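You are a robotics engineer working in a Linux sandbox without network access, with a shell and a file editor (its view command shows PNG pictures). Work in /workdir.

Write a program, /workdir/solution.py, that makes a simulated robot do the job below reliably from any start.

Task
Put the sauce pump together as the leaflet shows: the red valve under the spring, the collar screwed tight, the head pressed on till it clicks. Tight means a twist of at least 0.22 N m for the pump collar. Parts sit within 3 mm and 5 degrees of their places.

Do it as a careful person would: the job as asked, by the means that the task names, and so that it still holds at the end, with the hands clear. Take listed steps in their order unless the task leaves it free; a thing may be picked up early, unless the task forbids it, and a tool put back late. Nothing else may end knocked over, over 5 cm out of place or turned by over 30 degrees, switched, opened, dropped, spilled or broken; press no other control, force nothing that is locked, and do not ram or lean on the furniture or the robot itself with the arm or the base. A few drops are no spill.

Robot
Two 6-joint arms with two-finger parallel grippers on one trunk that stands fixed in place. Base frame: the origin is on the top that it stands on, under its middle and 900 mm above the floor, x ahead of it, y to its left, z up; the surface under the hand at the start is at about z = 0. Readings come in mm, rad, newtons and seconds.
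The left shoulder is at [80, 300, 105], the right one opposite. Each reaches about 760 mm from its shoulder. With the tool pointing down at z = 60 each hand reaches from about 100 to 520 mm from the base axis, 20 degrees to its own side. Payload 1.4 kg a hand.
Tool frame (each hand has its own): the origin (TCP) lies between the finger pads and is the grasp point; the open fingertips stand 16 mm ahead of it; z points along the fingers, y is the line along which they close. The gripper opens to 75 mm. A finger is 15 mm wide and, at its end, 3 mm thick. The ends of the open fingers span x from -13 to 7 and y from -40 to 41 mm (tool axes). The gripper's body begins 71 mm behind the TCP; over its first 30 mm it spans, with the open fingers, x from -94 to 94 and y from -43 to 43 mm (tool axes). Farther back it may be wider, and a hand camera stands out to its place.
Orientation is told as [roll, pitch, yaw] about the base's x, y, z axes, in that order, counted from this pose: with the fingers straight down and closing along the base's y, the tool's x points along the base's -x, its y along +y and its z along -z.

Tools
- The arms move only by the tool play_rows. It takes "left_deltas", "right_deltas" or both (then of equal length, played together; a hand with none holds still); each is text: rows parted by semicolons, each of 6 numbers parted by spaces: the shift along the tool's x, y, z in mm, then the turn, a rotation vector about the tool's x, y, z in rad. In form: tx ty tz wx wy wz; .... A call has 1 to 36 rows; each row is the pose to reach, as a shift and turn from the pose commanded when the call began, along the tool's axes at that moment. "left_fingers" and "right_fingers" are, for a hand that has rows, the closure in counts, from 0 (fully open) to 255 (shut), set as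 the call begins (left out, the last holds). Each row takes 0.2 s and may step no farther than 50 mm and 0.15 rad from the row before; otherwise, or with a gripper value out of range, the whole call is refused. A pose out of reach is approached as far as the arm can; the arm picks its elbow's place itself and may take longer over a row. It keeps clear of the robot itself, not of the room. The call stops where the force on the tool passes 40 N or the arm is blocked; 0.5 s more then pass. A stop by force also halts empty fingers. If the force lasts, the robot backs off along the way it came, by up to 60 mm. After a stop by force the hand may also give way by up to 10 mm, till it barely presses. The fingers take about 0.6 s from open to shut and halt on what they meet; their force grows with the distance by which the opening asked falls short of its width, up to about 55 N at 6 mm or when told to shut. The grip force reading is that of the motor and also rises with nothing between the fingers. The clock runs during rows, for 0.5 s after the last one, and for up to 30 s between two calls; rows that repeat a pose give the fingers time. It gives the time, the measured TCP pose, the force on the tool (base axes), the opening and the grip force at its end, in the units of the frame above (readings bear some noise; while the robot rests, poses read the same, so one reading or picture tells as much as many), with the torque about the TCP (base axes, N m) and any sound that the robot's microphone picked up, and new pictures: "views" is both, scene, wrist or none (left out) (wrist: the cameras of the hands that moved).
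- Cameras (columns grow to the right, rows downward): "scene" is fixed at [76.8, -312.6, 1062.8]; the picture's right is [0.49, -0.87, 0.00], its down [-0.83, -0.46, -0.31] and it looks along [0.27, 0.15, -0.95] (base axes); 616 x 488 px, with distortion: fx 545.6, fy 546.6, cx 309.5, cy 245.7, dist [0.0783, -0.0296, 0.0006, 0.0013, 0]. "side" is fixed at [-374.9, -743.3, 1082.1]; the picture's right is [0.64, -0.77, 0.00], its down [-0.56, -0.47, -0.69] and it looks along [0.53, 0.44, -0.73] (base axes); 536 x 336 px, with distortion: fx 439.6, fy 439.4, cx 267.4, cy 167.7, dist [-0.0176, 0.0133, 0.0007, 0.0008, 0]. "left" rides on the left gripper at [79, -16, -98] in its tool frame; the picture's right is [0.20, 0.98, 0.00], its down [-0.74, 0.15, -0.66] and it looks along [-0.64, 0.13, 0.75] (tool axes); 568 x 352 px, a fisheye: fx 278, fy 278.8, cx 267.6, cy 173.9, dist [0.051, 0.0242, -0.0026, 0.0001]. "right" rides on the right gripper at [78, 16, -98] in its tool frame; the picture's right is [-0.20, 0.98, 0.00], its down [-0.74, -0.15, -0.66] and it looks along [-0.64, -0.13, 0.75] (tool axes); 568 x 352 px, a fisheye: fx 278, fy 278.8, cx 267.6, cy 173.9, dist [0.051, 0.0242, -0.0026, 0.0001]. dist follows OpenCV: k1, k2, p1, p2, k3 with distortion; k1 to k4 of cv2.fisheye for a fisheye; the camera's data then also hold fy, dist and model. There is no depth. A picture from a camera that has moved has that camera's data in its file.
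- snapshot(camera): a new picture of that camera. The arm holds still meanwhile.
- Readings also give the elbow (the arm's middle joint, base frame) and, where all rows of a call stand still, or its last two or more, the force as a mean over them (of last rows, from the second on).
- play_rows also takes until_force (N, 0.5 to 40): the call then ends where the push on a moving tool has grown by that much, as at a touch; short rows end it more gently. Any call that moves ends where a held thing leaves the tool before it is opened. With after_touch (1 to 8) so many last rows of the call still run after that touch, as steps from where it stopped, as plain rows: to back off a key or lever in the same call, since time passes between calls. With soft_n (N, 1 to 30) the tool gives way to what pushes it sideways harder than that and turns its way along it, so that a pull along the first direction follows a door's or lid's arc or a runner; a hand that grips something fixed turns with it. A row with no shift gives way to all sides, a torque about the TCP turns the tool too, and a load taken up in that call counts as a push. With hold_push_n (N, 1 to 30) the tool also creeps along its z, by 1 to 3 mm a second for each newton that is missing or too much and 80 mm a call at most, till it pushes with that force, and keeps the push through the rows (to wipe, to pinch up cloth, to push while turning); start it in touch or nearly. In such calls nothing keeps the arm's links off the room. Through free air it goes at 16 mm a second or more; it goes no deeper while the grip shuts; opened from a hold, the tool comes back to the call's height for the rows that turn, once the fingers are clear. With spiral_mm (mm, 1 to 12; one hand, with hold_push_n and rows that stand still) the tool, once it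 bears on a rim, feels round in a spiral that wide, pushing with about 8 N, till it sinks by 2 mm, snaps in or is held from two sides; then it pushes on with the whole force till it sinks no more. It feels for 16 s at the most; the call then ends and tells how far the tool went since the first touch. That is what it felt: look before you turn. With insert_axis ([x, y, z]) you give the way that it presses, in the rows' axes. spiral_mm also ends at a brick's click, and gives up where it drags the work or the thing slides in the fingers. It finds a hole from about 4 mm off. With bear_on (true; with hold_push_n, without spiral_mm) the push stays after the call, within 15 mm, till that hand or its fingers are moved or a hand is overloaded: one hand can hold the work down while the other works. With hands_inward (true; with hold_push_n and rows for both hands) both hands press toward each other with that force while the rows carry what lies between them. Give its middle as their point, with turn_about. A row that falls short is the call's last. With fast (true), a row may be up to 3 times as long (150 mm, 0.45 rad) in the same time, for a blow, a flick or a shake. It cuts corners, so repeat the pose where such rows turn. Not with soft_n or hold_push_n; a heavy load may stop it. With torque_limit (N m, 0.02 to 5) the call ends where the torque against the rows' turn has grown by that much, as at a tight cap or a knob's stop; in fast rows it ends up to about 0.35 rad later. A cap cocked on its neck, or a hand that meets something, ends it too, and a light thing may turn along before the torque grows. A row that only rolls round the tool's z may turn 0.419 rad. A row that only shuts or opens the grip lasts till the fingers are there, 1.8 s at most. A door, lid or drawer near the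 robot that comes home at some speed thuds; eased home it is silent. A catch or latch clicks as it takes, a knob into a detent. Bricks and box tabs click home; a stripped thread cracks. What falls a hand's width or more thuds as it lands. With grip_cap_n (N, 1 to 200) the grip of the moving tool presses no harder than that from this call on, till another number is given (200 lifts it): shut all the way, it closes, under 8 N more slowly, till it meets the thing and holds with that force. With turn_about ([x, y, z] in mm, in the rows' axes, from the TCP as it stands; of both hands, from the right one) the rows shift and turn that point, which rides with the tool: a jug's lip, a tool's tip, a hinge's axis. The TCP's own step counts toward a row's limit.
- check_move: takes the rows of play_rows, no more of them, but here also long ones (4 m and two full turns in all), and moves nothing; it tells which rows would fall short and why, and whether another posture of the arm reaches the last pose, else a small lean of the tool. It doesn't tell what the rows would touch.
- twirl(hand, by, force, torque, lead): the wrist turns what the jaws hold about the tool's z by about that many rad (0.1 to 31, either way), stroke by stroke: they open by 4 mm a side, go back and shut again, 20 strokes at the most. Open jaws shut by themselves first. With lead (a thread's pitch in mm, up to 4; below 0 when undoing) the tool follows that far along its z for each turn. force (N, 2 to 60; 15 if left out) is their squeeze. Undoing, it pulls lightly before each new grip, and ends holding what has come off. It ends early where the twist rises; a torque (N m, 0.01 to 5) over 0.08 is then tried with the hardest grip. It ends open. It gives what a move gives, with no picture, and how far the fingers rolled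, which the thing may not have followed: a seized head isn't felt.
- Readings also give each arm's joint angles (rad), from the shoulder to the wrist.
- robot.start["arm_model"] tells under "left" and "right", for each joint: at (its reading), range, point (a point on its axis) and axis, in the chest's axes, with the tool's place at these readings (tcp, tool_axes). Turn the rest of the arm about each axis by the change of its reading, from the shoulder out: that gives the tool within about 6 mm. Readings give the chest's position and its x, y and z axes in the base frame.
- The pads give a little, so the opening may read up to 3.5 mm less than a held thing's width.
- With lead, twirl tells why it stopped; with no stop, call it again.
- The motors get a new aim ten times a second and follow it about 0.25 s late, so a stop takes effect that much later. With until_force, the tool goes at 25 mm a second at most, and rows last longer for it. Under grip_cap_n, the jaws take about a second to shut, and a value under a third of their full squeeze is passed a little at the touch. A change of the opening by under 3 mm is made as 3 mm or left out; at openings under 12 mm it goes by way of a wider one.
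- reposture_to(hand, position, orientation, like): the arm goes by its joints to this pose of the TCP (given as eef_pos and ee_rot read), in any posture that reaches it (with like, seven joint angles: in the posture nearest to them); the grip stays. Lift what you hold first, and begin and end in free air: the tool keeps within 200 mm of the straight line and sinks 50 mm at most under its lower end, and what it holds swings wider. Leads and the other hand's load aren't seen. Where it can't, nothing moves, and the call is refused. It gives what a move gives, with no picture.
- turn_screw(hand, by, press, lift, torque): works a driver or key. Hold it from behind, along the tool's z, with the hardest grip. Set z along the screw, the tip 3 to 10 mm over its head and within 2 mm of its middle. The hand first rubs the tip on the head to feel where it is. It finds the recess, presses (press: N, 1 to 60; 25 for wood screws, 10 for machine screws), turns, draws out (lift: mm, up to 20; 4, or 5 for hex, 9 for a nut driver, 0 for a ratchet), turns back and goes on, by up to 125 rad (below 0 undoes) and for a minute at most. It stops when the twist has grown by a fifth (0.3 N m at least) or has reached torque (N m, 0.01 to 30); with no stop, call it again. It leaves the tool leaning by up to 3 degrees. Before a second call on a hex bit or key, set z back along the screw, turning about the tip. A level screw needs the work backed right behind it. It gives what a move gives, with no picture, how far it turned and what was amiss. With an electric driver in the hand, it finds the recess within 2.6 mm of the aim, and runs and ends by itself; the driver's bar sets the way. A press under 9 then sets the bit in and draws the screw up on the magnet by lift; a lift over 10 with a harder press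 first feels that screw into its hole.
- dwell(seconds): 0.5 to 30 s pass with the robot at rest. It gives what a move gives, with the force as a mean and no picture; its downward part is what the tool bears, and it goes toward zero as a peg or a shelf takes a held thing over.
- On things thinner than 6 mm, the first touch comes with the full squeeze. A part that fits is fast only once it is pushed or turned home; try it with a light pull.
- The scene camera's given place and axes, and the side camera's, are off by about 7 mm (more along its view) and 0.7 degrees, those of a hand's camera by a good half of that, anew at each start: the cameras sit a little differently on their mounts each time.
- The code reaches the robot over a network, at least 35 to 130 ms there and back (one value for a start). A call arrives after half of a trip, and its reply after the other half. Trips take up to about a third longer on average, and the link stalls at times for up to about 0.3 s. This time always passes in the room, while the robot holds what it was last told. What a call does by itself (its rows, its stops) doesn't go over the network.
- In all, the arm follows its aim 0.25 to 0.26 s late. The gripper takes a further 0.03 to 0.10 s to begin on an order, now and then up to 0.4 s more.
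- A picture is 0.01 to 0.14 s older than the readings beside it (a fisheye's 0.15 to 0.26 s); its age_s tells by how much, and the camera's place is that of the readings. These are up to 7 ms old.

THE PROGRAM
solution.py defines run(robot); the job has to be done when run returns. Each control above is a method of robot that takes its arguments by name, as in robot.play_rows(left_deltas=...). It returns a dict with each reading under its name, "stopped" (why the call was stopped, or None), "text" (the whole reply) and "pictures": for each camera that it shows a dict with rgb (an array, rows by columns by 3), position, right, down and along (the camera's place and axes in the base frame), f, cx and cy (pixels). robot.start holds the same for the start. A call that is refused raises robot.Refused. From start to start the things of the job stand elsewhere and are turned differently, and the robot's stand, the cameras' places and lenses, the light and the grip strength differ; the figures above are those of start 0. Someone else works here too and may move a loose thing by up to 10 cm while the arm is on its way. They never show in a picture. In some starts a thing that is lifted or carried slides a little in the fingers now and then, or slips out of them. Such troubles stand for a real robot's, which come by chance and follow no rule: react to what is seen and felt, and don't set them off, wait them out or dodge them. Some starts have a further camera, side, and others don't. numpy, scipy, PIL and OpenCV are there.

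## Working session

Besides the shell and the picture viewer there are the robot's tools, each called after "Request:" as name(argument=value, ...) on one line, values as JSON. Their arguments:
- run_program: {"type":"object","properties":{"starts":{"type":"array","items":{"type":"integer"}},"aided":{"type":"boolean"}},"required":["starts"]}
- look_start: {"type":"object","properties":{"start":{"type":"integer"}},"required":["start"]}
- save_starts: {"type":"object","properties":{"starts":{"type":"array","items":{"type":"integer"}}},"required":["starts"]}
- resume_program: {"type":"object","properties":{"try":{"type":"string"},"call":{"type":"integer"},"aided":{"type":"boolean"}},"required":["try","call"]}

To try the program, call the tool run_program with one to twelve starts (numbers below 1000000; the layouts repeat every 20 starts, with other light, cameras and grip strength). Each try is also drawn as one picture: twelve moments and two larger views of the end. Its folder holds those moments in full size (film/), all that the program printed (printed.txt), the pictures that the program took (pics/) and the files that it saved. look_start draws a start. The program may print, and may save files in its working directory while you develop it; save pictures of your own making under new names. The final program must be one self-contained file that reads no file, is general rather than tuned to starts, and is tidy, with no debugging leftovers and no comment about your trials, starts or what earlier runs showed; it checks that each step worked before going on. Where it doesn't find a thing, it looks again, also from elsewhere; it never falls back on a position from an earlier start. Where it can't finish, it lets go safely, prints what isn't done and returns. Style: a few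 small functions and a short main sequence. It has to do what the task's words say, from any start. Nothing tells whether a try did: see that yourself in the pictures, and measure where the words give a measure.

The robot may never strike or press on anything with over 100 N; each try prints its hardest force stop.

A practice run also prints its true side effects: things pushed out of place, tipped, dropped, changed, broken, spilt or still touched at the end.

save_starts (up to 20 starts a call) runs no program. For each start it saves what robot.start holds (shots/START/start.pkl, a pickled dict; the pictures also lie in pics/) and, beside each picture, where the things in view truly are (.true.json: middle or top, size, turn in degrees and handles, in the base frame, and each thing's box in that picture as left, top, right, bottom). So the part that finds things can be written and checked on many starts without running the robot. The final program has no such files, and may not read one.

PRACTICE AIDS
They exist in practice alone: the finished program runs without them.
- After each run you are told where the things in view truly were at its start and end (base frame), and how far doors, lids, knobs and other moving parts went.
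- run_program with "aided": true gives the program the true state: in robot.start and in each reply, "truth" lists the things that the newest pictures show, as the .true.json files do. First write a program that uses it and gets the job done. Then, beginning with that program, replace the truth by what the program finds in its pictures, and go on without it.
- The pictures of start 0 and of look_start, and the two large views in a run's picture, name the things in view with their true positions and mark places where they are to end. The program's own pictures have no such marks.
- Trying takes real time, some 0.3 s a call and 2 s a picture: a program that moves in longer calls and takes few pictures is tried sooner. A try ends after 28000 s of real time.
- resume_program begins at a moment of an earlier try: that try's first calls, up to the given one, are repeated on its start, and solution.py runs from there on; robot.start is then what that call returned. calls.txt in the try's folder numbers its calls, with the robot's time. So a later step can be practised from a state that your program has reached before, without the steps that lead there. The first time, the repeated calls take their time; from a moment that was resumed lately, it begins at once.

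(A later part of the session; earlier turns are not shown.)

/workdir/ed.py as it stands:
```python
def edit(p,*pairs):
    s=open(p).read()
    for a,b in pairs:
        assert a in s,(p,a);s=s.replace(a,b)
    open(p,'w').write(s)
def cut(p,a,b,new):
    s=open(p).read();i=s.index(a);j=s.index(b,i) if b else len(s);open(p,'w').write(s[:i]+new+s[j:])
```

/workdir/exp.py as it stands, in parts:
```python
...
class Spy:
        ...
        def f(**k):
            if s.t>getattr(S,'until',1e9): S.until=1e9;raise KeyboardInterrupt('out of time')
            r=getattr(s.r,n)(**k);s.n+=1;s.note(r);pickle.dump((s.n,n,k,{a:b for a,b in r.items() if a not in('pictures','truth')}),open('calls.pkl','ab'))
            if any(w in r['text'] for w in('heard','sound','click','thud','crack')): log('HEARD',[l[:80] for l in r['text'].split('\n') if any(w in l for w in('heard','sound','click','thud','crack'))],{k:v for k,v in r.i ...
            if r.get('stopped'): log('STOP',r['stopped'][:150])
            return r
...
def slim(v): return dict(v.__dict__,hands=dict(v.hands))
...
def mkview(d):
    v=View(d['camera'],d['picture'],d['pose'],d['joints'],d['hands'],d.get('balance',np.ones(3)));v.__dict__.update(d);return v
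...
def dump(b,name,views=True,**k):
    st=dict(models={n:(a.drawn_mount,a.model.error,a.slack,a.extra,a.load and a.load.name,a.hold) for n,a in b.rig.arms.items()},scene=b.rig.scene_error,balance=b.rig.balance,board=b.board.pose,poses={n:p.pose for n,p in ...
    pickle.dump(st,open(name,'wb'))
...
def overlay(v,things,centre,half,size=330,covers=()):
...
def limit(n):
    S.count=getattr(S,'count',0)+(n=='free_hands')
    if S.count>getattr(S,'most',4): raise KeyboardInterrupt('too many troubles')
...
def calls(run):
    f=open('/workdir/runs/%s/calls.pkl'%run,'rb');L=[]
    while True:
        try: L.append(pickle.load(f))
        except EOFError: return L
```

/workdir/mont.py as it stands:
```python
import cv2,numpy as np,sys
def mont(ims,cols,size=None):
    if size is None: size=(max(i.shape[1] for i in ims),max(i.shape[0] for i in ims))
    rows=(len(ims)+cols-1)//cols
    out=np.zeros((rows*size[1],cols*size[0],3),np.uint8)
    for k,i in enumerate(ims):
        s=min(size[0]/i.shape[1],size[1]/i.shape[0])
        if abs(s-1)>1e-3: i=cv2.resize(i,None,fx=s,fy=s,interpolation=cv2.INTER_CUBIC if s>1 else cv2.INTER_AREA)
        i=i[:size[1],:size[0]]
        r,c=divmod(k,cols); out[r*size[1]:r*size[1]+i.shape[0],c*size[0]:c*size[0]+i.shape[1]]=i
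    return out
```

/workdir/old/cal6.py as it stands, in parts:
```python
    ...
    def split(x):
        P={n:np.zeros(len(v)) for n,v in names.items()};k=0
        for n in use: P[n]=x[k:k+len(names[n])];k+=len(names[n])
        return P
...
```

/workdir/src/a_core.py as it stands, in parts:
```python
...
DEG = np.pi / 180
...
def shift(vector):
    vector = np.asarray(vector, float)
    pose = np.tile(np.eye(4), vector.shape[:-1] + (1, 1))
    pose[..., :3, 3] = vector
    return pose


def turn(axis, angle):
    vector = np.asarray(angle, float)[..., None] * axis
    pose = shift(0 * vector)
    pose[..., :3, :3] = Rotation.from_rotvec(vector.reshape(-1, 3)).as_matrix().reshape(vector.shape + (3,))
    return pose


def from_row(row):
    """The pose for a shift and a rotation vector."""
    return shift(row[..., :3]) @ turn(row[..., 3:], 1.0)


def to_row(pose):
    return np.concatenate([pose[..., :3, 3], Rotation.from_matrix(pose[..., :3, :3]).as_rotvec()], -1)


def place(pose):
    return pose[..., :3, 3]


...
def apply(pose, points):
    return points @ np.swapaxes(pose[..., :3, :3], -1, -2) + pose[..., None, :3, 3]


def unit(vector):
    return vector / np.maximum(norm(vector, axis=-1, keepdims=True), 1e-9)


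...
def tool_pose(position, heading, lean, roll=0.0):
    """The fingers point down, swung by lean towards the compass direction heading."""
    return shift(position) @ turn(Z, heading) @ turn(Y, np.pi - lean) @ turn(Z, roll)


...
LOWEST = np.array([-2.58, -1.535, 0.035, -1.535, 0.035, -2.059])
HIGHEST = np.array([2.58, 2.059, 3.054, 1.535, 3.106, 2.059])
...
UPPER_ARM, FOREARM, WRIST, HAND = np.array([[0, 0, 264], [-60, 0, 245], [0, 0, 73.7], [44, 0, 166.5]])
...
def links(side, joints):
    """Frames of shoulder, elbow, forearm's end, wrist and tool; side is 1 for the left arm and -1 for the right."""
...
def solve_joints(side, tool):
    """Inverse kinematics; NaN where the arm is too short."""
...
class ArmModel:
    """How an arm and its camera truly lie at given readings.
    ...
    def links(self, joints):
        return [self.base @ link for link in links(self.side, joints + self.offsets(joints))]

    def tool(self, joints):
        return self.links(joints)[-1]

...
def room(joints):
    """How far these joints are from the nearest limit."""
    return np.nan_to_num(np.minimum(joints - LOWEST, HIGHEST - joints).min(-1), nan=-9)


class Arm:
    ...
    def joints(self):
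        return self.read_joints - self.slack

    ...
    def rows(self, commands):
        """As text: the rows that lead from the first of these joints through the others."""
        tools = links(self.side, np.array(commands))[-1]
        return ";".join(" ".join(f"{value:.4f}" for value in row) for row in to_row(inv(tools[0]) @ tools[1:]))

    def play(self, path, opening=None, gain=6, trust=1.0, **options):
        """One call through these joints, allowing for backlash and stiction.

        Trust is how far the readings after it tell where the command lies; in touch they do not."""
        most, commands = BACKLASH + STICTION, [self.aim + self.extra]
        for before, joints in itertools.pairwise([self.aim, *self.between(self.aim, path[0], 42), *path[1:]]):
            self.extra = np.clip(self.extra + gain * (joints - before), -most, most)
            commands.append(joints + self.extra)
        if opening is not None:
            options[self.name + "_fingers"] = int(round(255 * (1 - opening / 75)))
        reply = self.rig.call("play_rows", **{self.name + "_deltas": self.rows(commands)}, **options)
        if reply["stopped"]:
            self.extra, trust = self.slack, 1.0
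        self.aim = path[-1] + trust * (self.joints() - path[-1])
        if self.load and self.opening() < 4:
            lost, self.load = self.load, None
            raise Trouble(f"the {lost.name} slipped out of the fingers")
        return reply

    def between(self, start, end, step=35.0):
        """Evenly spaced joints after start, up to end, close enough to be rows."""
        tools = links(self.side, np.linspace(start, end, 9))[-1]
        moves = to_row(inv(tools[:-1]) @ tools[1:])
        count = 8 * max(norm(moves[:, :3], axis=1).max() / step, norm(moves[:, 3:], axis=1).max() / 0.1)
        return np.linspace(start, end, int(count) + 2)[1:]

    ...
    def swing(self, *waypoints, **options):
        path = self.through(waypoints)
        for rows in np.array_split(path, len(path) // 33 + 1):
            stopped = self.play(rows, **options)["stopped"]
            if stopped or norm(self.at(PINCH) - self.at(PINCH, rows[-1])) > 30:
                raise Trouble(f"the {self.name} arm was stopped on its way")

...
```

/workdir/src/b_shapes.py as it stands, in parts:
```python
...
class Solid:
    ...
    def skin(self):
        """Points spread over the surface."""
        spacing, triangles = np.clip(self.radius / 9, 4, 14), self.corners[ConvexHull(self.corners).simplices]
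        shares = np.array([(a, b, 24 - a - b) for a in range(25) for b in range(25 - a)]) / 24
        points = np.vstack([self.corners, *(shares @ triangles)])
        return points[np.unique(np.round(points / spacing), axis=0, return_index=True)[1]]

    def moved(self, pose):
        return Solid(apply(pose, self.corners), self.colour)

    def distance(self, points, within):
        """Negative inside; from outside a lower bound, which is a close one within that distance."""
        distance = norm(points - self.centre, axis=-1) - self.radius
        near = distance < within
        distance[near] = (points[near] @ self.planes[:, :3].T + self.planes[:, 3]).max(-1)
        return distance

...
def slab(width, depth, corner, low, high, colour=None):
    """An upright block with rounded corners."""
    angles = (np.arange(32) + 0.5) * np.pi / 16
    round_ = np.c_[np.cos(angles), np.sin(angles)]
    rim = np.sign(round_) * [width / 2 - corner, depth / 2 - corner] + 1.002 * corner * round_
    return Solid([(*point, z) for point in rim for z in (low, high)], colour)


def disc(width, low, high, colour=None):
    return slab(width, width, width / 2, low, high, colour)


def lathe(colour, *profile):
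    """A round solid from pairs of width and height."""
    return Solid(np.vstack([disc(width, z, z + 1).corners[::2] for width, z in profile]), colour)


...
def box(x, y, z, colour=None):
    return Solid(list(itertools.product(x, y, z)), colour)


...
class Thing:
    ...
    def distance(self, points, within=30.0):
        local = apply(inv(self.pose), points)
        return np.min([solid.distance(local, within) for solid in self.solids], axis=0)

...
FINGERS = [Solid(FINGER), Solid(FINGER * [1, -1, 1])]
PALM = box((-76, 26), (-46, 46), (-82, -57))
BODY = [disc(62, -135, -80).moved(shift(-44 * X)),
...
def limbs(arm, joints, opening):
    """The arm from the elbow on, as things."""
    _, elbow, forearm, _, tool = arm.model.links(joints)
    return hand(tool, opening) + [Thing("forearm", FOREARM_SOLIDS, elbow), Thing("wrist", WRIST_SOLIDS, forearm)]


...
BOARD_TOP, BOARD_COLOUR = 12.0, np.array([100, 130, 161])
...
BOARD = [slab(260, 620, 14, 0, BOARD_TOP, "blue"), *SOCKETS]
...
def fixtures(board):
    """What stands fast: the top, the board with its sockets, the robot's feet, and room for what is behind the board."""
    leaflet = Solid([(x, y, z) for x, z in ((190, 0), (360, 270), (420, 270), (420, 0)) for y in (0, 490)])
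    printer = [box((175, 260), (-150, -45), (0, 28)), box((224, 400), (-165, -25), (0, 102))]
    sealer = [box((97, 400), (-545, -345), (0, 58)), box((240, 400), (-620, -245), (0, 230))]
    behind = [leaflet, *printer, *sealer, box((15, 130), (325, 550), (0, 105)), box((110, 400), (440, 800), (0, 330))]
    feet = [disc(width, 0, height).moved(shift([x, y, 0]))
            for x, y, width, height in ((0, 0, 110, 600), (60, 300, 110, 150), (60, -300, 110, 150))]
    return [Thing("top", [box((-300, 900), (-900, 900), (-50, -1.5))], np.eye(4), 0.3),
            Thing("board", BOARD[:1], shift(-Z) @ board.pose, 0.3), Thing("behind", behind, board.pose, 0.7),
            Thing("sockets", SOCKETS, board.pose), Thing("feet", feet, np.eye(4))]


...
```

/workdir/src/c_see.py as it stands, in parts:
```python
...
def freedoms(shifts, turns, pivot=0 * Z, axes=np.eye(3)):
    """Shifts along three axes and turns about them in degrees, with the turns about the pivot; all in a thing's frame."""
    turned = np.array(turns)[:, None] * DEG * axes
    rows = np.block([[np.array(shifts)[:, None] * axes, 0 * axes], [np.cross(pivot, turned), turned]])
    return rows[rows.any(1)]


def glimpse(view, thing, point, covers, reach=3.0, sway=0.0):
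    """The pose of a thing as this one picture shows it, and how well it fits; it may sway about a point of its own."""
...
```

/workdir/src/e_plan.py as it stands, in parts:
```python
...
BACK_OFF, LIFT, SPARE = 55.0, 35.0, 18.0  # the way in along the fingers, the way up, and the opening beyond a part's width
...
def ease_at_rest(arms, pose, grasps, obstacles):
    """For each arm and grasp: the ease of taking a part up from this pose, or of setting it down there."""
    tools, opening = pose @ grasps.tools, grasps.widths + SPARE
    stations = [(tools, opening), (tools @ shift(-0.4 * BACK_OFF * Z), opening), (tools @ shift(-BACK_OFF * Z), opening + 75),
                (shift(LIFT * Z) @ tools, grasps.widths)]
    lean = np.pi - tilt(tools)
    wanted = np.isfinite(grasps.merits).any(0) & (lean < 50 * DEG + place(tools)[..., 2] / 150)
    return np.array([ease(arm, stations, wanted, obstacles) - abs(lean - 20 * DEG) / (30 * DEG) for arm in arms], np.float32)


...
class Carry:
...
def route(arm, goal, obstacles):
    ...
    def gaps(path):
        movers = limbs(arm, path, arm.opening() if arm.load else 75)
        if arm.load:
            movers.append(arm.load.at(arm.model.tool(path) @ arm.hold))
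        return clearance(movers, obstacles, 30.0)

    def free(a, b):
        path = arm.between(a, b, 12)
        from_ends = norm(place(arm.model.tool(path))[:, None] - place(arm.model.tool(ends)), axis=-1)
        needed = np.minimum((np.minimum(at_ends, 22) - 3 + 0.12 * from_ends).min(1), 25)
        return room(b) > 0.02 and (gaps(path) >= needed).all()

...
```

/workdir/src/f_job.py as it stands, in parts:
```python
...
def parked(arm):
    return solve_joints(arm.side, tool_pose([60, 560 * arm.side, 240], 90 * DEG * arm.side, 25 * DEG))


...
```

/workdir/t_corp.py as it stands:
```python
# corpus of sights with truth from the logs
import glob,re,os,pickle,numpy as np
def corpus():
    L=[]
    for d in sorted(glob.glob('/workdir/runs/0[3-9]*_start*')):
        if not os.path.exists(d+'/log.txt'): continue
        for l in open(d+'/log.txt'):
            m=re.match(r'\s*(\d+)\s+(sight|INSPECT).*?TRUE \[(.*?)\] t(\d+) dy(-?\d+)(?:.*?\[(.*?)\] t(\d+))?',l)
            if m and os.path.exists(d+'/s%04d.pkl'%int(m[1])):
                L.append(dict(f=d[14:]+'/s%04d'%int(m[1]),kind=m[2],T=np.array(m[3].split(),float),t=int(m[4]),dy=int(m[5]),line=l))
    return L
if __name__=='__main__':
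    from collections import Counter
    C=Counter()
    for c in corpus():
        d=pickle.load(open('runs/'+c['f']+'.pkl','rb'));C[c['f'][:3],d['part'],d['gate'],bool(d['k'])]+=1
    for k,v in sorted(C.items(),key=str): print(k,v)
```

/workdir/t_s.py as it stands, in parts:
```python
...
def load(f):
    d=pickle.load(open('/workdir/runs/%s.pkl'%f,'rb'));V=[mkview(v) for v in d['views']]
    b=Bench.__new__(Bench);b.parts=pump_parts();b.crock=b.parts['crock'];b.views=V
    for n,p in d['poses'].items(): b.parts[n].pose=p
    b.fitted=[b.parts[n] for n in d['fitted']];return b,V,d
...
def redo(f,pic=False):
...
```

```bash
cd /workdir; cat > t_x.py <<'E'
from exp import *
def state(run,n,nm,dumpf):
    st=pickle.load(open('runs/%s/%s'%(run,dumpf),'rb'));side=SIDES[nm]
    r=[r for k,c,_,r in calls(run) if k==n][0]
    ro,p,h=r[nm+'_ee_rot'];P=shift(r[nm+'_eef_pos'])@turn(Z,h)@turn(Y,p)@turn(X,ro)@turn(Y,np.pi)
    q=solve_joints(side,P);m=ArmModel(side,st['models'][nm][0],st['models'][nm][1]);arm=type('A',(),dict(model=m))
    T=m.tool(q);print(run,n,'tool',T[:3].round(2).tolist(),'q',q)
    b=Thing('board',BOARD,st['board']);fx=fixtures(b)
    for piece in limbs(arm,q,r[nm+'_opening']):
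        for s in piece.solids:
            pts=apply(piece.pose,s.skin);i=pts[:,2].argmin();print('  ',piece.name,pts[i].round(),'local',s.skin[i].round(),[(f.name,round(float(f.distance(pts).min()),1)) for f in fx if f.distance(pts).min()<25])
state('045_start153',694,'left','b0658_secondring.pkl');state('045_start153',695,'left','b0658_secondring.pkl');state('045_start148',734,'right','b0726_secondring.pkl')
E
python t_x.py; ls runs/045_start153/film runs/045_start153/pics | head -30
```

```text
045_start153 694 tool [[0.47, 0.73, 0.5, 257.47], [0.5, -0.69, 0.53, 187.72], [0.73, -0.0, -0.69, 45.7]] q [ 1.25  0.22  2.31  1.    2.27 -0.87]
   finger [277. 178.  31.] local [-6.  0. 15.] [('board', 20.2)]
   finger [246. 207.  31.] local [-6. -0. 15.] [('board', 20.4)]
   palm [227.  88.  30.] local [-76.  46. -57.] [('board', 18.6)]
   body [184. 106.  46.] local [-75.   3. -80.] []
   body [220. 116.  92.] local [-20.  22. -88.] []
   body [272. 150. 143.] local [ 58.  36. -80.] []
   body [186.  50.  77.] local [ -80.   42. -130.] []
   forearm [161.  75. 174.] local [-25.   6. 245.] []
   wrist [121.  43.  88.] local [-38. -42. 100.] []
045_start153 695 tool [[0.5, 0.72, 0.48, 258.82], [0.49, -0.7, 0.52, 187.8], [0.71, -0.02, -0.7, 43.3]] q [ 1.24  0.21  2.32  0.98  2.26 -0.91]
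   finger [278. 178.  28.] local [-6.  0. 15.] [('board', 17.3)]
   finger [248. 207.  29.] local [-6. -0. 15.] [('board', 18.2)]
   palm [226.  89.  28.] local [-76.  46. -57.] [('board', 17.4)]
   body [185. 107.  46.] local [-75.   3. -80.] []
   body [222. 117.  91.] local [-20.  22. -88.] []
   body [275. 150. 140.] local [ 58.  36. -80.] []
   body [186.  51.  77.] local [ -80.   42. -130.] []
   forearm [163.  78. 176.] local [-25.   6. 245.] []
   wrist [124.  44.  89.] local [-38. -42. 100.] []
045_start148 734 tool [[-0.96, -0.12, 0.24, 466.89], [-0.11, 0.99, 0.03, -515.0], [-0.25, -0.0, -0.97, 27.51]] q [-0.51  0.67  1.28  0.9   1.41 -0.56]
   finger [ 462. -495.   12.] local [ 6.  0. 15.] [('top', 13.4), ('board', 0.9)]
   finger [ 467. -536.   12.] local [ 6. -0. 15.] [('top', 13.5), ('board', 11.6), ('behind', 11.7)]
   palm [ 423. -474.   76.] local [ 26.  46. -57.] [('behind', 18.5)]
   body [ 460. -513.  108.] local [-13.   3. -80.] []
   body [ 375. -503.   96.] local [ 70.  22. -88.] []
   body [ 349. -492.   81.] local [ 98.  36. -80.] []
   body [ 438. -476.  155.] local [  -8.   42. -130.] []
   forearm [ 427. -531.  240.] local [-25. -35. 245.] []
   wrist [ 432. -514.  166.] local [ 38. -18. 100.] []
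runs/045_start153/film:
00_0s.png
01_45s.png
02_101s.png
03_185s.png
04_298s.png
05_465s.png
06_713s.png
07_932s.png
08_1146s.png
09_1282s.png
10_1512s.png
11_1646s.png

runs/045_start153/pics:
000_left.json
000_left.png
000_right.json
000_right.png
000_scene.json
000_scene.png
000_side.json
000_side.png
005_scene.json
005_scene.png
007_left.json
007_left.png
010_left.json
010_left.png
012_left.json
```

```bash
cd /workdir; grep -n "^69[3-9]\|^ *69[3-9]" runs/045_start153/calls.txt | cut -c1-150; ls runs/045_start153/pics | awk -F_ '$1>=685 && $1<=712' | grep png; python - <<'E'
import cv2,glob
from mont import mont
ims=[cv2.imread(f) for f in ['runs/045_start153/film/08_1146s.png','runs/045_start153/film/09_1282s.png']]
print([i.shape for i in ims])
cv2.imwrite('v/a.jpg',mont(ims,2))
E
```

```text
693:693 1130.3 s snapshot
694:694 1132.0 s play_rows
695:695 1133.7 s play_rows
696:696 1135.1 s play_rows
697:697 1136.1 s play_rows
698:698 1137.3 s play_rows
699:699 1139.0 s play_rows
691_left.png
692_right.png
708_left.png
709_right.png
[(400, 640, 3), (400, 640, 3)]
```

View /workdir/v/a.jpg

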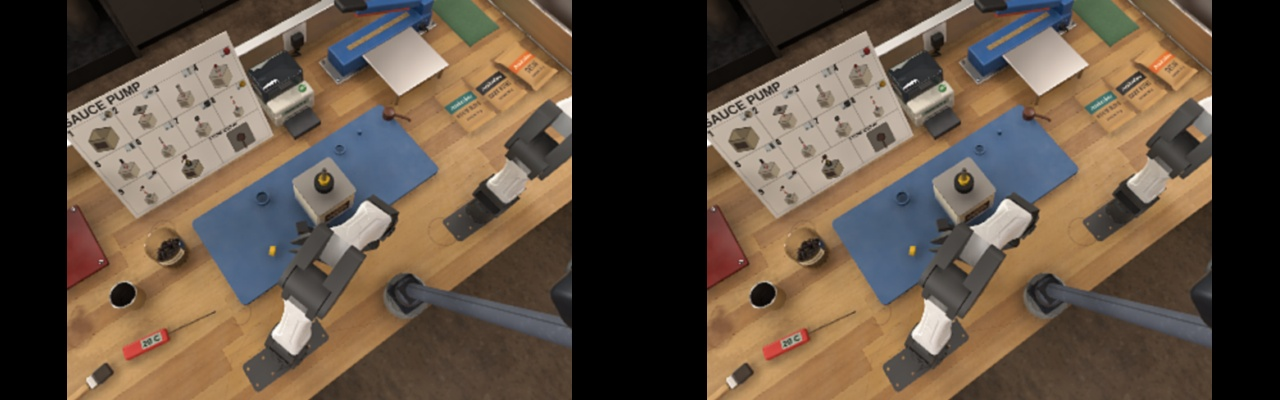

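```bash
cd /workdir; ls runs/045_start153/pics | grep png | awk -F_ '$1>=600' | tr '\n' ' '; python - <<'E'
from exp import *
L=calls('045_start153');print([(n,k['camera']) for n,c,k,r in L if c=='snapshot' and n>650 and n<760])
for n,c,k,r in L:
    if 692<=n<=702 and c=='play_rows': print(n,r['left_joint angles'],r['left_torque'],r['left_ft_force'],r['left_elbow'])
E
```

```text
626_left.png 627_right.png 632_left.png 644_left.png 645_right.png 648_left.png 649_right.png 651_left.png 652_right.png 669_left.png 670_right.png 674_left.png 675_right.png 677_left.png 678_right.png 691_left.png 692_right.png 708_left.png 709_right.png 714_left.png 738_left.png 741_left.png 745_left.png 764_scene.png 767_left.png 770_left.png 773_left.png 779_right.png 782_right.png 785_right.png 792_left.png 800_right.png 811_left.png 830_scene.png 833_left.png 836_left.png 839_left.png 845_right.png 848_right.png 851_right.png 858_left.png 866_right.png 877_left.png 895_scene.png 898_left.png 901_left.png 904_left.png 910_right.png 913_right.png 916_right.png 923_left.png 930_right.png 937_left.png 940_left.png 943_left.png 946_left.png 949_scene.png 952_left.png 955_left.png 958_left.png 964_right.png 967_right.png 970_right.png 976_left.png 979_left.png 982_left.png 986_left.png 991_left.png 997_scene.png 998_left.png 999_right.png [(657, 'left'), (658, 'right'), (663, 'left'), (686, 'left'), (689, 'left'), (693, 'left'), (711, 'scene'), (714, 'left'), (717, 'left'), (720, 'left'), (726, 'right'), (729, 'right'), (732, 'right'), (739, 'left'), (746, 'right'), (757, 'left')]
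692 [1.354, 0.229, 0.0, 2.183, 1.164, 2.239, -0.796] [-0.03, 0.06, 0.01] [-0.1, 1.6, 0.8] [77.0, 221.9, 362.0]
694 [1.251, 0.22, 0.0, 2.307, 0.995, 2.274, -0.871] [-1.05, 0.76, -0.45] [-5.5, -0.3, 11.3] [83.9, 226.9, 363.0]
695 [1.241, 0.206, 0.0, 2.316, 0.977, 2.26, -0.915] [-1.26, 0.89, -0.36] [-5.5, -3.0, 12.2] [83.9, 229.9, 362.8]
696 [1.234, 0.23, 0.0, 2.281, 1.023, 2.244, -0.918] [-1.25, 0.65, -0.42] [-3.8, -1.0, 11.3] [87.0, 224.0, 362.0]
697 [1.225, 0.253, 0.0, 2.251, 1.065, 2.229, -0.927] [-1.17, 0.66, -0.3] [-3.4, -2.3, 11.4] [89.0, 219.1, 361.0]
698 [1.22, 0.278, 0.0, 2.22, 1.108, 2.222, -0.935] [-1.64, 0.88, -0.42] [-5.1, -5.4, 14.9] [91.9, 213.1, 359.0]
699 [1.22, 0.284, 0.0, 2.224, 1.107, 2.224, -0.934] [0.0, 0.0, -0.01] [-0.5, 0.8, 0.4] [92.1, 212.0, 358.0]
700 [1.22, 0.284, 0.0, 2.224, 1.107, 2.224, -0.934] [-0.02, -0.01, -0.01] [-0.2, 2.3, 0.9] [92.1, 212.0, 358.0]
701 [1.222, 0.283, 0.0, 2.224, 1.134, 2.211, -0.942] [-0.31, 0.29, -0.16] [-2.3, -1.4, 2.9] [92.0, 212.1, 359.1]
702 [1.34, 0.304, 0.0, 2.035, 1.349, 2.155, -0.799] [0.0, -0.05, -0.05] [0.0, 1.4, 0.1] [83.0, 204.1, 357.0]
```

```bash
cd /workdir; python - <<'E'
from exp import *
L=calls('045_start152')
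for n,c,k,r in L:
    if n in(536,538,539): 
        ro,p,h=r['right_ee_rot'];P=shift(r['right_eef_pos'])@turn(Z,h)@turn(Y,p)@turn(X,ro)@turn(Y,np.pi)
        print(n,r['right_joint angles'],solve_joints(-1,P),place(P@shift(-HAND)))
        if n==536: P0=P
        if n==538:
            rows=np.array([[float(x) for x in s.split()] for s in k['right_deltas'].split(';')]);T=P0@from_row(rows);print(np.c_[solve_joints(-1,T),place(T@shift(-HAND))][::2]);print(r['text'][:400])
E
```

```text
536 [-0.475, -0.791, 0.0, 2.149, 1.395, 1.358, -0.419] [-0.47 -0.79  2.15  1.39  1.36 -0.42] [ 137.73 -339.81  332.72]
538 [-0.377, -1.126, 0.0, 2.051, 1.292, 1.464, -0.295] [-1.23 -1.04  2.    1.56  0.84 -0.95] [  60.1  -300.29  369.52]
[[  -0.46   -0.88    2.15    1.39    1.36   -0.42  119.95 -329.95  336.94]
 [  -0.44   -1.04    2.15    1.39    1.37   -0.4    86.63 -312.61  341.13]
 [  -0.44   -1.04    2.15    1.39    1.37   -0.4    86.63 -312.61  341.13]
 [  -0.38   -1.1     2.09    1.3     1.47   -0.3    71.24 -304.43  360.67]
 [   2.55   -0.72    2.07    2.8     1.83    2.76   51.77 -294.51  376.82]
 [   2.65   -0.6     2.03    2.93    1.73    2.86   29.07 -283.36  390.97]
 [   2.67   -0.49    1.99    3.04    1.7     2.91    3.26 -271.15  402.53]
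 [   2.69   -0.37    1.95    3.15    1.67    2.96  -25.4  -258.06  410.92]
 [   2.7    -0.26    1.91    3.26    1.64    3.01  -56.61 -244.33  415.6 ]
 [   2.7    -0.2     1.88    3.31    1.63    3.03  -73.05 -237.3   416.39]
 [   2.79   -0.21    1.88    3.29    1.61    3.08  -73.09 -250.76  417.55]
 [   2.96   -0.23    1.87    3.28    1.59   -3.11  -75.16 -275.18  420.48]
 [   3.13   -0.24    1.85    3.28    1.56   -3.03  -72.85 -298.84  423.35]]
time_s: 852.7
left_eef_pos: [173.8, -160.7, 189.8]
left_ee_rot: [0.302, -0.812, -1.867]
left_ft_force: [0.5, -1.4, 0.8]
left_torque: [-0.02, -0.02, 0.06]
left_opening: 51.2
left_grasp_force: 0.2
left_joint angles: [1.326, 0.187, 0.0, 1.564, 0.543, 1.47, -0.365]
left_elbow: [76.9, 232.9, 364.0]
right_eef_pos: [162.3, -335.3, 235.4]
right_ee_rot: [-0.277, -0.899, 0.105]
right_ft_force: [0.0, -0.2, -
539 [-0.375, -1.131, 0.0, 2.051, 1.288, 1.468, -0.293] [-2.96 -0.77  2.08  2.72  1.23 -3.1 ] [  59.12 -300.16  369.83]
```

```bash
cd /workdir; grep "find \|located" runs/045_start150/log.txt | cut -c1-170; grep "find \|located" runs/045_start149/log.txt | cut -c1-150 | head -40; ls runs/045_start150/*.pkl
```

```text
  65   find crock [([219.0, -114.0], 0.34), ([446.0, 298.0], 0.13), ([450.0, 15.0], 0.12)]
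  75   find crock [([220.0, -114.0], 0.33), ([446.0, 298.0], 0.13), ([454.0, 16.0], 0.11)]
  75 located crock [ 220. -114.   63.] t0 y110 err [ 1.5 -0.2  1.3] T t0 y-70
  75   find lid [([221.0, 134.0], 0.38), ([516.0, -182.0], 0.19), ([508.0, 125.0], 0.17)]
  86   find lid [([221.0, 134.0], 0.35), ([516.0, -182.0], 0.19), ([508.0, 132.0], 0.17)]
  86 located lid [221. 134.  28.] t0 y106 err [-0.   0.4  2.9] T t0 y16
  86   find barrel [([417.0, -86.0], 0.5)]
  86 located barrel [465. -90.  16.] t90 y-5 err [ 0.7  0.4 -0.5] T t88 y88
  86   find collar [([414.0, -251.0], 0.33), ([96.0, -306.0], 0.2), ([487.0, 69.0], 0.19)]
  92   find collar [([411.0, -252.0], 0.25), ([96.0, -306.0], 0.2), ([487.0, 69.0], 0.19)]
 105   find collar [([412.0, -252.0], 0.3), ([487.0, 69.0], 0.19), ([93.0, 221.0], 0.16)]
 158   find collar [([412.0, -252.0], 0.33), ([47.0, 221.0], 0.15), ([64.0, -198.0], 0.14)]
 158 located collar [ 412. -252.   24.] t0 y90 err [-1.2 -0.3 -1. ] T t0 y83
 158   find head [([335.0, -387.0], 0.25)]
 164   find head [([335.0, -387.0], 0.23)]
 170   find head [([335.0, -387.0], 0.22)]
 210   find head [([335.0, -387.0], 0.21)]
 216   find head [([334.0, -387.0], 0.19)]
  61   find crock [([280.0, -126.0], 0.34), ([497.0, 106.0], 0.15), ([515.0, 130.0], 0.14)]
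  71   find crock [([280.0, -125.0], 0.3), ([498.0, 125.0], 0.15), ([556.0, -106.0], 0.14)]
  97   find crock [([281.0, -125.0], 0.28), ([576.0, -182.0], 0.16), ([559.0, -105.0], 0.16)]
 140   find crock [([280.0, -125.0], 0.28), ([532.0, -96.0], 0.17), ([82.0, 254.0], 0.14)]
 140 located crock [ 280. -125.   63.] t0 y98 err [1.4 1.2 1.1] T t0 y98
 140   find lid [([210.0, 189.0], 0.42), ([572.0, 92.0], 0.18), ([569.0, 9.0], 0.18)]
 140 located lid [210. 189.  28.] t0 y94 err [0.3 1.6 3.5] T t0 y94
 140   find barrel [([531.0, 168.0], 0.27), ([534.0, 267.0], 0.26), ([527.0, 115.0], 0.26)]
 160   find barrel [([468.0, -0.0], 0.27), ([527.0, 109.0], 0.26), ([534.0, 267.0], 0.25)]
 186   find barrel [([466.0, -1.0], 0.31), ([466.0, -1.0], 0.31), ([534.0, 267.0], 0.25)]
 234   find barrel [([467.0, -1.0], 0.33), ([534.0, 259.0], 0.27), ([529.0, -128.0], 0.22)]
 234 located barrel [501.  -1.  44.] t47 y91 err [ 1.5 -2.   0.2] T t45 y-59
 234   find collar [([457.0, -343.0], 0.29), ([569.0, -151.0], 0.17), ([536.0, 1.0], 0.16)]
 240   find collar [([455.0, -343.0], 0.35), ([566.0, -149.0], 0.17), ([536.0, 1.0], 0.16)]
 240 located collar [ 455. -343.   26.] t0 y90 err [-1.1 -0.6  0.8] T t0 y58
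 240   find head [([232.0, -296.0], 0.38), ([397.0, 297.0], 0.1), ([531.0, 210.0], 0.04)]
 240 located head [ 219. -276.   24.] t0 y-147 err [ 1.  -0.3  0.4] T t0 y-146
 240   find first ring [([394.0, -236.0], 0.34), ([475.0, -261.0], 0.28)]
 247   find first ring [([394.0, -237.0], 0.39), ([475.0, -261.0], 0.29)]
 247 located first ring [ 394. -237.   18.] t0 y90 err [0.  0.2 0.4] T t0 y63
 247   find second ring [([475.0, -261.0], 0.29)]
 254   find second ring [([476.0, -262.0], 0.3)]
 260   find second ring [([476.0, -262.0], 0.33)]
 260 located second ring [ 482. -262.   11.] t90 y-1 err [-0.9 -0.9 -1.1] T t90 y87
 260   find valve [([461.0, 87.0], 0.45)]
 260 located valve [461.  87.  17.] t0 y90 err [ 2.   0.2 -3.3] T t0 y144
 260   find spring [([429.0, -91.0], 0.46), ([220.0, -84.0], 0.28), ([407.0, 285.0], 0.24)]
 260 located spring [429. -91.  35.] t0 y90 err [ 0.8 -1.5  0.1] T t0 y1
 342     find barrel [([297.0, 61.0], 0.46), ([482.0, -44.0], 0.3), ([521.0, 147.0], 0.27)]
 342   located barrel [297.  61.  62.] t1 y91 err [1.8 0.6 1.6] T t0 y-49
 671    find crock [([280.0, -124.0], 0.22), ([498.0, 230.0], 0.13), ([517.0, 3.0], 0.12)]
 671     find collar [([457.0, -344.0], 0.3), ([549.0, 61.0], 0.19), ([426.0, 271.0], 0.18)]
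 677     find collar [([458.0, -344.0], 0.35), ([549.0, 61.0], 0.19), ([426.0, 271.0], 0.18)]
 677   located collar [ 458. -344.   25.] t0 y90 err [-0.8 -0.1 -0.4] T t0 y59
runs/045_start150/calls.pkl
runs/045_start150/l0158_head.pkl
```

```bash
cd /workdir; cat > p1.py <<'E'
from ed import *
edit('src/a_core.py',
('''    """How far these joints are from the nearest limit."""
    return np.nan_to_num(np.minimum(joints - LOWEST, HIGHEST - joints).min(-1), nan=-9)''',
'''    """How far these joints are from the nearest limit; the wrist also has to stay ahead of the shoulder's upright axis."""
    pitches = np.cumsum(joints[..., 1:4], -1)
    ahead = np.sin(pitches) @ [UPPER_ARM[2], FOREARM[2], WRIST[2]] + FOREARM[0] * np.cos(pitches[..., 1])
    return np.nan_to_num(np.minimum(np.minimum(joints - LOWEST, HIGHEST - joints).min(-1), (ahead - 25) / 200), nan=-9)'''),
('''        tools = links(self.side, np.array(commands))[-1]
        return ";".join(" ".join(f"{value:.4f}" for value in row) for row in to_row(inv(tools[0]) @ tools[1:]))''',
'''        tools = links(self.side, np.array(commands))[-1]
        rows = to_row(inv(tools[0]) @ tools[1:])
        for before, row in itertools.pairwise(rows):
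            row[3:] -= 2 * np.pi * unit(row[3:]) * (norm(row[3:] - before[3:]) > np.pi)
        return ";".join(" ".join(f"{value:.4f}" for value in row) for row in rows)'''),
('''        tools = links(self.side, np.linspace(start, end, 9))[-1]
        moves = to_row(inv(tools[:-1]) @ tools[1:])
        count = 8 * max(norm(moves[:, :3], axis=1).max() / step, norm(moves[:, 3:], axis=1).max() / 0.1)''',
'''        tools = links(self.side, np.linspace(start, end, 17))[-1]
        moves = to_row(inv(tools[:-1]) @ tools[1:])
        count = 16 * max(norm(moves[:, :3], axis=1).max() / step, norm(moves[:, 3:], axis=1).max() / 0.095)'''),
('''    def between(self, start, end, step=35.0):''','''    def between(self, start, end, step=33.0):'''),
('''*self.between(self.aim, path[0], 42), *path[1:]]''','''*self.between(self.aim, path[0], 38), *path[1:]]'''),
('''        for rows in np.array_split(path, len(path) // 33 + 1):''','''        for rows in np.array_split(path, len(path) // 31 + 1):'''),
)
edit('src/e_plan.py',
('''        return room(b) > 0.02 and (gaps(path) >= needed).all()''','''        return room(path).min() > min(0.02, room(a) - 0.01) and (gaps(path) >= needed).all()'''),
('''    stations = [(tools, opening), (tools @ shift(-0.4 * BACK_OFF * Z), opening), (tools @ shift(-BACK_OFF * Z), opening + 75),
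                (shift(LIFT * Z) @ tools, grasps.widths)]''',
'''    stations = [(tools @ shift(-back * Z), opening + 75 * (back > 30)) for back in (0, 10, 22, BACK_OFF)]
    stations.append((shift(LIFT * Z) @ tools, grasps.widths))'''))
edit('src/b_shapes.py',
('PALM = box((-76, 26), (-46, 46), (-82, -57))','PALM = box((-99, 26), (-47, 47), (-101, -52))'),
('''Thing("board", BOARD[:1], shift(-Z) @ board.pose, 0.3)''','''Thing("board", [slab(266, 626, 14, 0, BOARD_TOP - 1)], board.pose, 0.3)'''))
E
PYTHONPATH=. python p1.py; cat t_p.py; python - <<'E'
from exp import *
for s in (1,-1): print(room(parked(type('A',(),dict(side=s)))), room(solve_joints(s,tool_pose(np.array(LOOKS)[:,:3]*[1,s,1],*(np.array(LOOKS)[:,3:]*[s*DEG,DEG,s*DEG]).T))))
E
```

```text
# offline: find all parts in stored views of 20..39 (cached), then plan all carries
from t_col import *
from t_f import pick,err
from multiprocessing import Pool
ORDER=['crock','lid','barrel','collar','head','first ring','second ring','valve','spring']
def bench_of(s):
    V,st=load(s);b=Bench(Fake(pickle.load(open('shots/%d/start.pkl'%(s%20),'rb'))));b.board=Thing('board',BOARD,st['board']);b.fixtures=fixtures(b.board)
    for n,a in b.rig.arms.items():
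        m=st['models'][n];a.drawn_mount=m[0];a.model=ArmModel(a.side,m[0],m[1]);a.read_joints=parked(a)
    f='v/poses%d.pkl'%s
    if not os.path.exists(f):
        V=pick(V,s);b.parts['plunger'].pose=b.board.pose@shift(PLUNGER_SOCKET);sc={}
        for n in ORDER:
            r=find(V,b.parts[n],b.board,b.covers());b.parts[n].pose,sc[n]=r[0]
        pickle.dump(({n:p.pose for n,p in b.parts.items()},sc),open(f,'wb'))
    P,sc=pickle.load(open(f,'rb'))
    for n,p in P.items(): b.parts[n].pose=p
    g=gauge(st);bad=[]
    for n in ORDER:
        p=b.parts[n];e=min((err(p,p.pose,t,g) for t in(st['truth']['rings'] if 'ring' in n.split() else [tru(st,n)])),key=lambda e:norm(e[0]))
        if norm(e[0])>6 or abs(e[1])>8: bad.append('%s(%.2f) %.0fmm %.0fdeg'%(n,sc[n],norm(e[0]),e[1]))
    return b,bad
def one(s):
    b,bad=bench_of(s);out=[]
    for p in list(b.parts.values())[1:]:
        t0=time.process_time();txt=''
        try:
            for k in range(3):
                c,ok=plan_carry(b,p);txt+='%s%.0f/%.0f%s'%(c.arm.name[0],c.score,np.arccos(-c.tool[2,2])/DEG,'' if ok else '>%.0f>'%(tilt(c.end)/DEG))
                if ok: break
                p.pose=c.end if tilt(c.end)>1 else resting(p,shift(place(c.end))@turn(Z,yaw(c.end)),b.board)
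        except Trouble as e: txt+='FAIL t%.0f'%(tilt(p.pose)/DEG)
        out.append('%s %s%s'%(p.name[:3],txt,' (%.0fs)'%(time.process_time()-t0) if time.process_time()-t0>6 else ''));p.pose=b.crock.pose@shift(p.seat*Z);b.fitted.append(p)
    print(s,'; '.join(out),bad or '',flush=True)
if __name__=='__main__': Pool(2).map(one,eval(sys.argv[1]),1)
0.18214320574747478 [0.28 0.32 0.47 0.28 0.55 0.38 0.47 0.3 ]
0.18214320574747478 [0.28 0.32 0.47 0.28 0.55 0.38 0.47 0.3 ]
```

```bash
cd /workdir; timeout 560 python t_p.py "range(20,40)" 2>&1 | sort | cut -c1-250
```

```text
20 lid r17/25; bar r15/25; val l15/35; spr r14/25; plu r17/35; col r16/45; fir r15/35; sec r17/35; hea r38/15>0>l16/45 (14s) ['head(0.21) 35mm 0deg']
21 lid r18/25; bar l13/45; val r15/35; spr l13/45; plu r18/25; col l17/45; fir r16/25; sec r15/55; hea r18/35 
22 lid l18/25; bar l15/25; val l16/25; spr r15/25; plu r18/25; col r17/45; fir r16/25; sec l29/115>90>r16/55 (24s); hea r18/35 
23 lid r18/25; bar r15/35; val l15/35; spr r24/65>90>l13/55; plu r18/25; col l17/45; fir r15/35; sec r18/35; hea r39/15>0>r18/35 (13s) 
24 lid r18/25; bar r25/105>90>l13/45 (14s); val r15/25; spr r15/25; plu r18/35; col r17/45; fir r15/35; sec r18/35; hea r16/35 ['barrel(0.31) 10mm 1deg']
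25 lid r18/25; bar r15/25; val r13/45; spr r15/25; plu r18/25; col r17/45; fir r15/35; sec r18/35; hea r-89/65>30>r17/35 (15s) ['head(0.32) 2mm 9deg']
26 lid r18/25; bar r16/25; val r16/25; spr r15/25; plu r18/25; col r17/45; fir r16/25; sec r18/25; hea r18/35 
27 lid l18/25; bar l16/25; val l15/35; spr r14/35; plu r18/35; col r17/45; fir l12/45; sec r17/35; hea r39/15>0>l18/35 (16s) 
28 lid r18/25; bar r-108/115>90>r12/55 (14s); val r14/35; spr r15/25; plu r18/25; col r17/45; fir r36/25>0>r16/25 (24s); sec r27/105>90>l17/55 (19s); hea r39/25>0>r17/35 (15s) 
29 lid r18/25; bar r36/75>0>r16/25 (14s); val r16/25; spr r15/25; plu r18/25; col r17/45; fir r16/25; sec r32/55>30>r18/25 (22s); hea r39/25>0>r17/35 (17s) 
30 lid r18/25; bar r21/115>90>l13/55 (12s); val l15/25; spr r15/25; plu r18/35; col r17/45; fir r16/25; sec l16/45; hea r38/35>0>r17/35 (17s) 
31 lid l18/25; bar r16/25; val l15/35; spr r32/55>0>r15/25; plu r18/25; col l17/45; fir r16/25; sec r18/25; hea r39/15>0>r18/35 (14s) 
32 lid l16/25; bar r14/25; val l14/35; spr r23/75>90>l12/55; plu l15/45; col l16/45; fir l14/45; sec l16/45; hea r38/15>0>l16/45 (14s) 
33 lid r17/25; bar l16/25; val l16/25; spr r15/25; plu r18/25; col r17/45; fir l16/25; sec l-99/85>90>l17/55 (21s); hea r16/35 
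34 lid r18/25; bar r15/35; val r11/15; spr r15/25; plu r18/25; col r17/45; fir r15/35; sec r14/55; hea r18/35 ['second ring(0.31) 4mm -8deg']
35 lid l18/25; bar l15/25; val l16/25; spr l15/25; plu l18/35; col l17/45; fir r15/35; sec r31/65>30>l17/35 (19s); hea r10/45 
36 lid r18/25; bar r23/105>90>r13/55 (10s); val r15/35; spr r-118/85>90>r13/55; plu r18/25; col r17/45; fir r33/25>0>r16/25 (20s); sec r18/25; hea r18/45 ['spring(0.32) 212mm 89deg']
37 lid l15/25; bar l14/25; val l16/25; spr r14/35; plu l18/35; col l17/45; fir r15/35; sec r18/35; hea r18/35 
38 lid l18/25; bar l15/25; val l16/25; spr l15/25; plu l18/25; col l17/45; fir l15/35; sec l18/35; hea r39/15>0>r18/35 (16s) 
39 lid l17/25; bar l16/25; val l16/25; spr r15/25; plu l18/25; col r17/45; fir l15/25; sec l17/25; hea r17/45 
```

```bash
cd /workdir; cat > t_h.py <<'E'
from t_s import *
from multiprocessing import Pool
def head(p):
    H,c1,c2,sz,sd,sl,na,nl,b=p
    spout=disc(sd,15,sl,'brown').moved(shift(sz*Z)@turn(Y,90*DEG));noz=disc(sd-.3,0,nl,'brown').moved(shift([sl-1,0,sz])@turn(Y,na*DEG))
    return [lathe('brown',(34-2*b,0),(34,b),(34,H-c1),(34-2*c2,H)),spout,noz]
F=[f[5:-4] for f in sorted(glob.glob('runs/045_*/s*.pkl')+glob.glob('runs/04[2-4]_*/s*.pkl')) if pickle.load(open(f,'rb'))['part']=='head']
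def prep(f):
    b,p,d,ok,_=redo(f);out=[]
    for v in b.views:
        pose,sc=glimpse(v,p,12*Z,[],3,3);pose,sc=fit([v],p.at(pose),freedoms((1.5,1.5,1.5),(5,5,5),12*Z),[],(1,.4,.15),.2);out.append((slim(v),pose,sc,d['gate'] is None))
    return out
def score(a):
    i,p=a;v,pose,_,_=D[i];t=Thing('head',head(p),pose)
    return fit([v],t,freedoms((1,1,1),(1.5,1.5,1.5),12*Z),[],(.7,.3,.1),.15)
if __name__=='__main__':
    D=[x for r in Pool(2).map(prep,F) for x in r];print(len(F),len(D))
    D=[x for x in D if x[3] and x[2]>.3]+[x for x in D if not x[3] and x[2]>.33][::4];D=[[mkview(v),*r] for v,*r in D];print(len(D))
    p=np.array([24,2,2,16,7.3,60,150,9,.5]);steps=np.array([.7,.7,.7,.7,.4,1,8,1.2,.4])
    for rnd in range(3):
        with Pool(2) as P:
            def ev(p): return P.map(score,[(i,p) for i in range(len(D))])
            for k in range(len(p)):
                c=[p+s*steps[k]*np.eye(len(p))[k] for s in(-1,0,1)];c=[np.maximum(x,.1) for x in c];sc=[np.mean([s for _,s in ev(x)]) for x in c];p=c[int(np.argmax(sc))]
            R=ev(p)
        for d,(pose,_) in zip(D,R): d[1]=pose
        print(p,max(sc),flush=True)
    pickle.dump((p,[(slim(d[0]),d[1]) for d in D]),open('v/head.pkl','wb'))
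    cv2.imwrite('v/a.jpg',mont([overlay(d[0],[Thing('h',head(p),d[1])],place(d[1]@shift([22,0,10])),48,300) for d in D[:12]],4))
E
timeout 560 python t_h.py
```

```text
49 98
33
[ 23.3   2.7   1.3  15.3   7.3  60.  142.    9.    0.9] 0.494364780916439
[ 23.3   3.4   2.   15.3   7.3  59.  142.    9.    0.5] 0.504007437778251
[ 23.3   3.4   2.   15.3   7.3  59.  142.    9.    0.5] 0.5093261454307818
```

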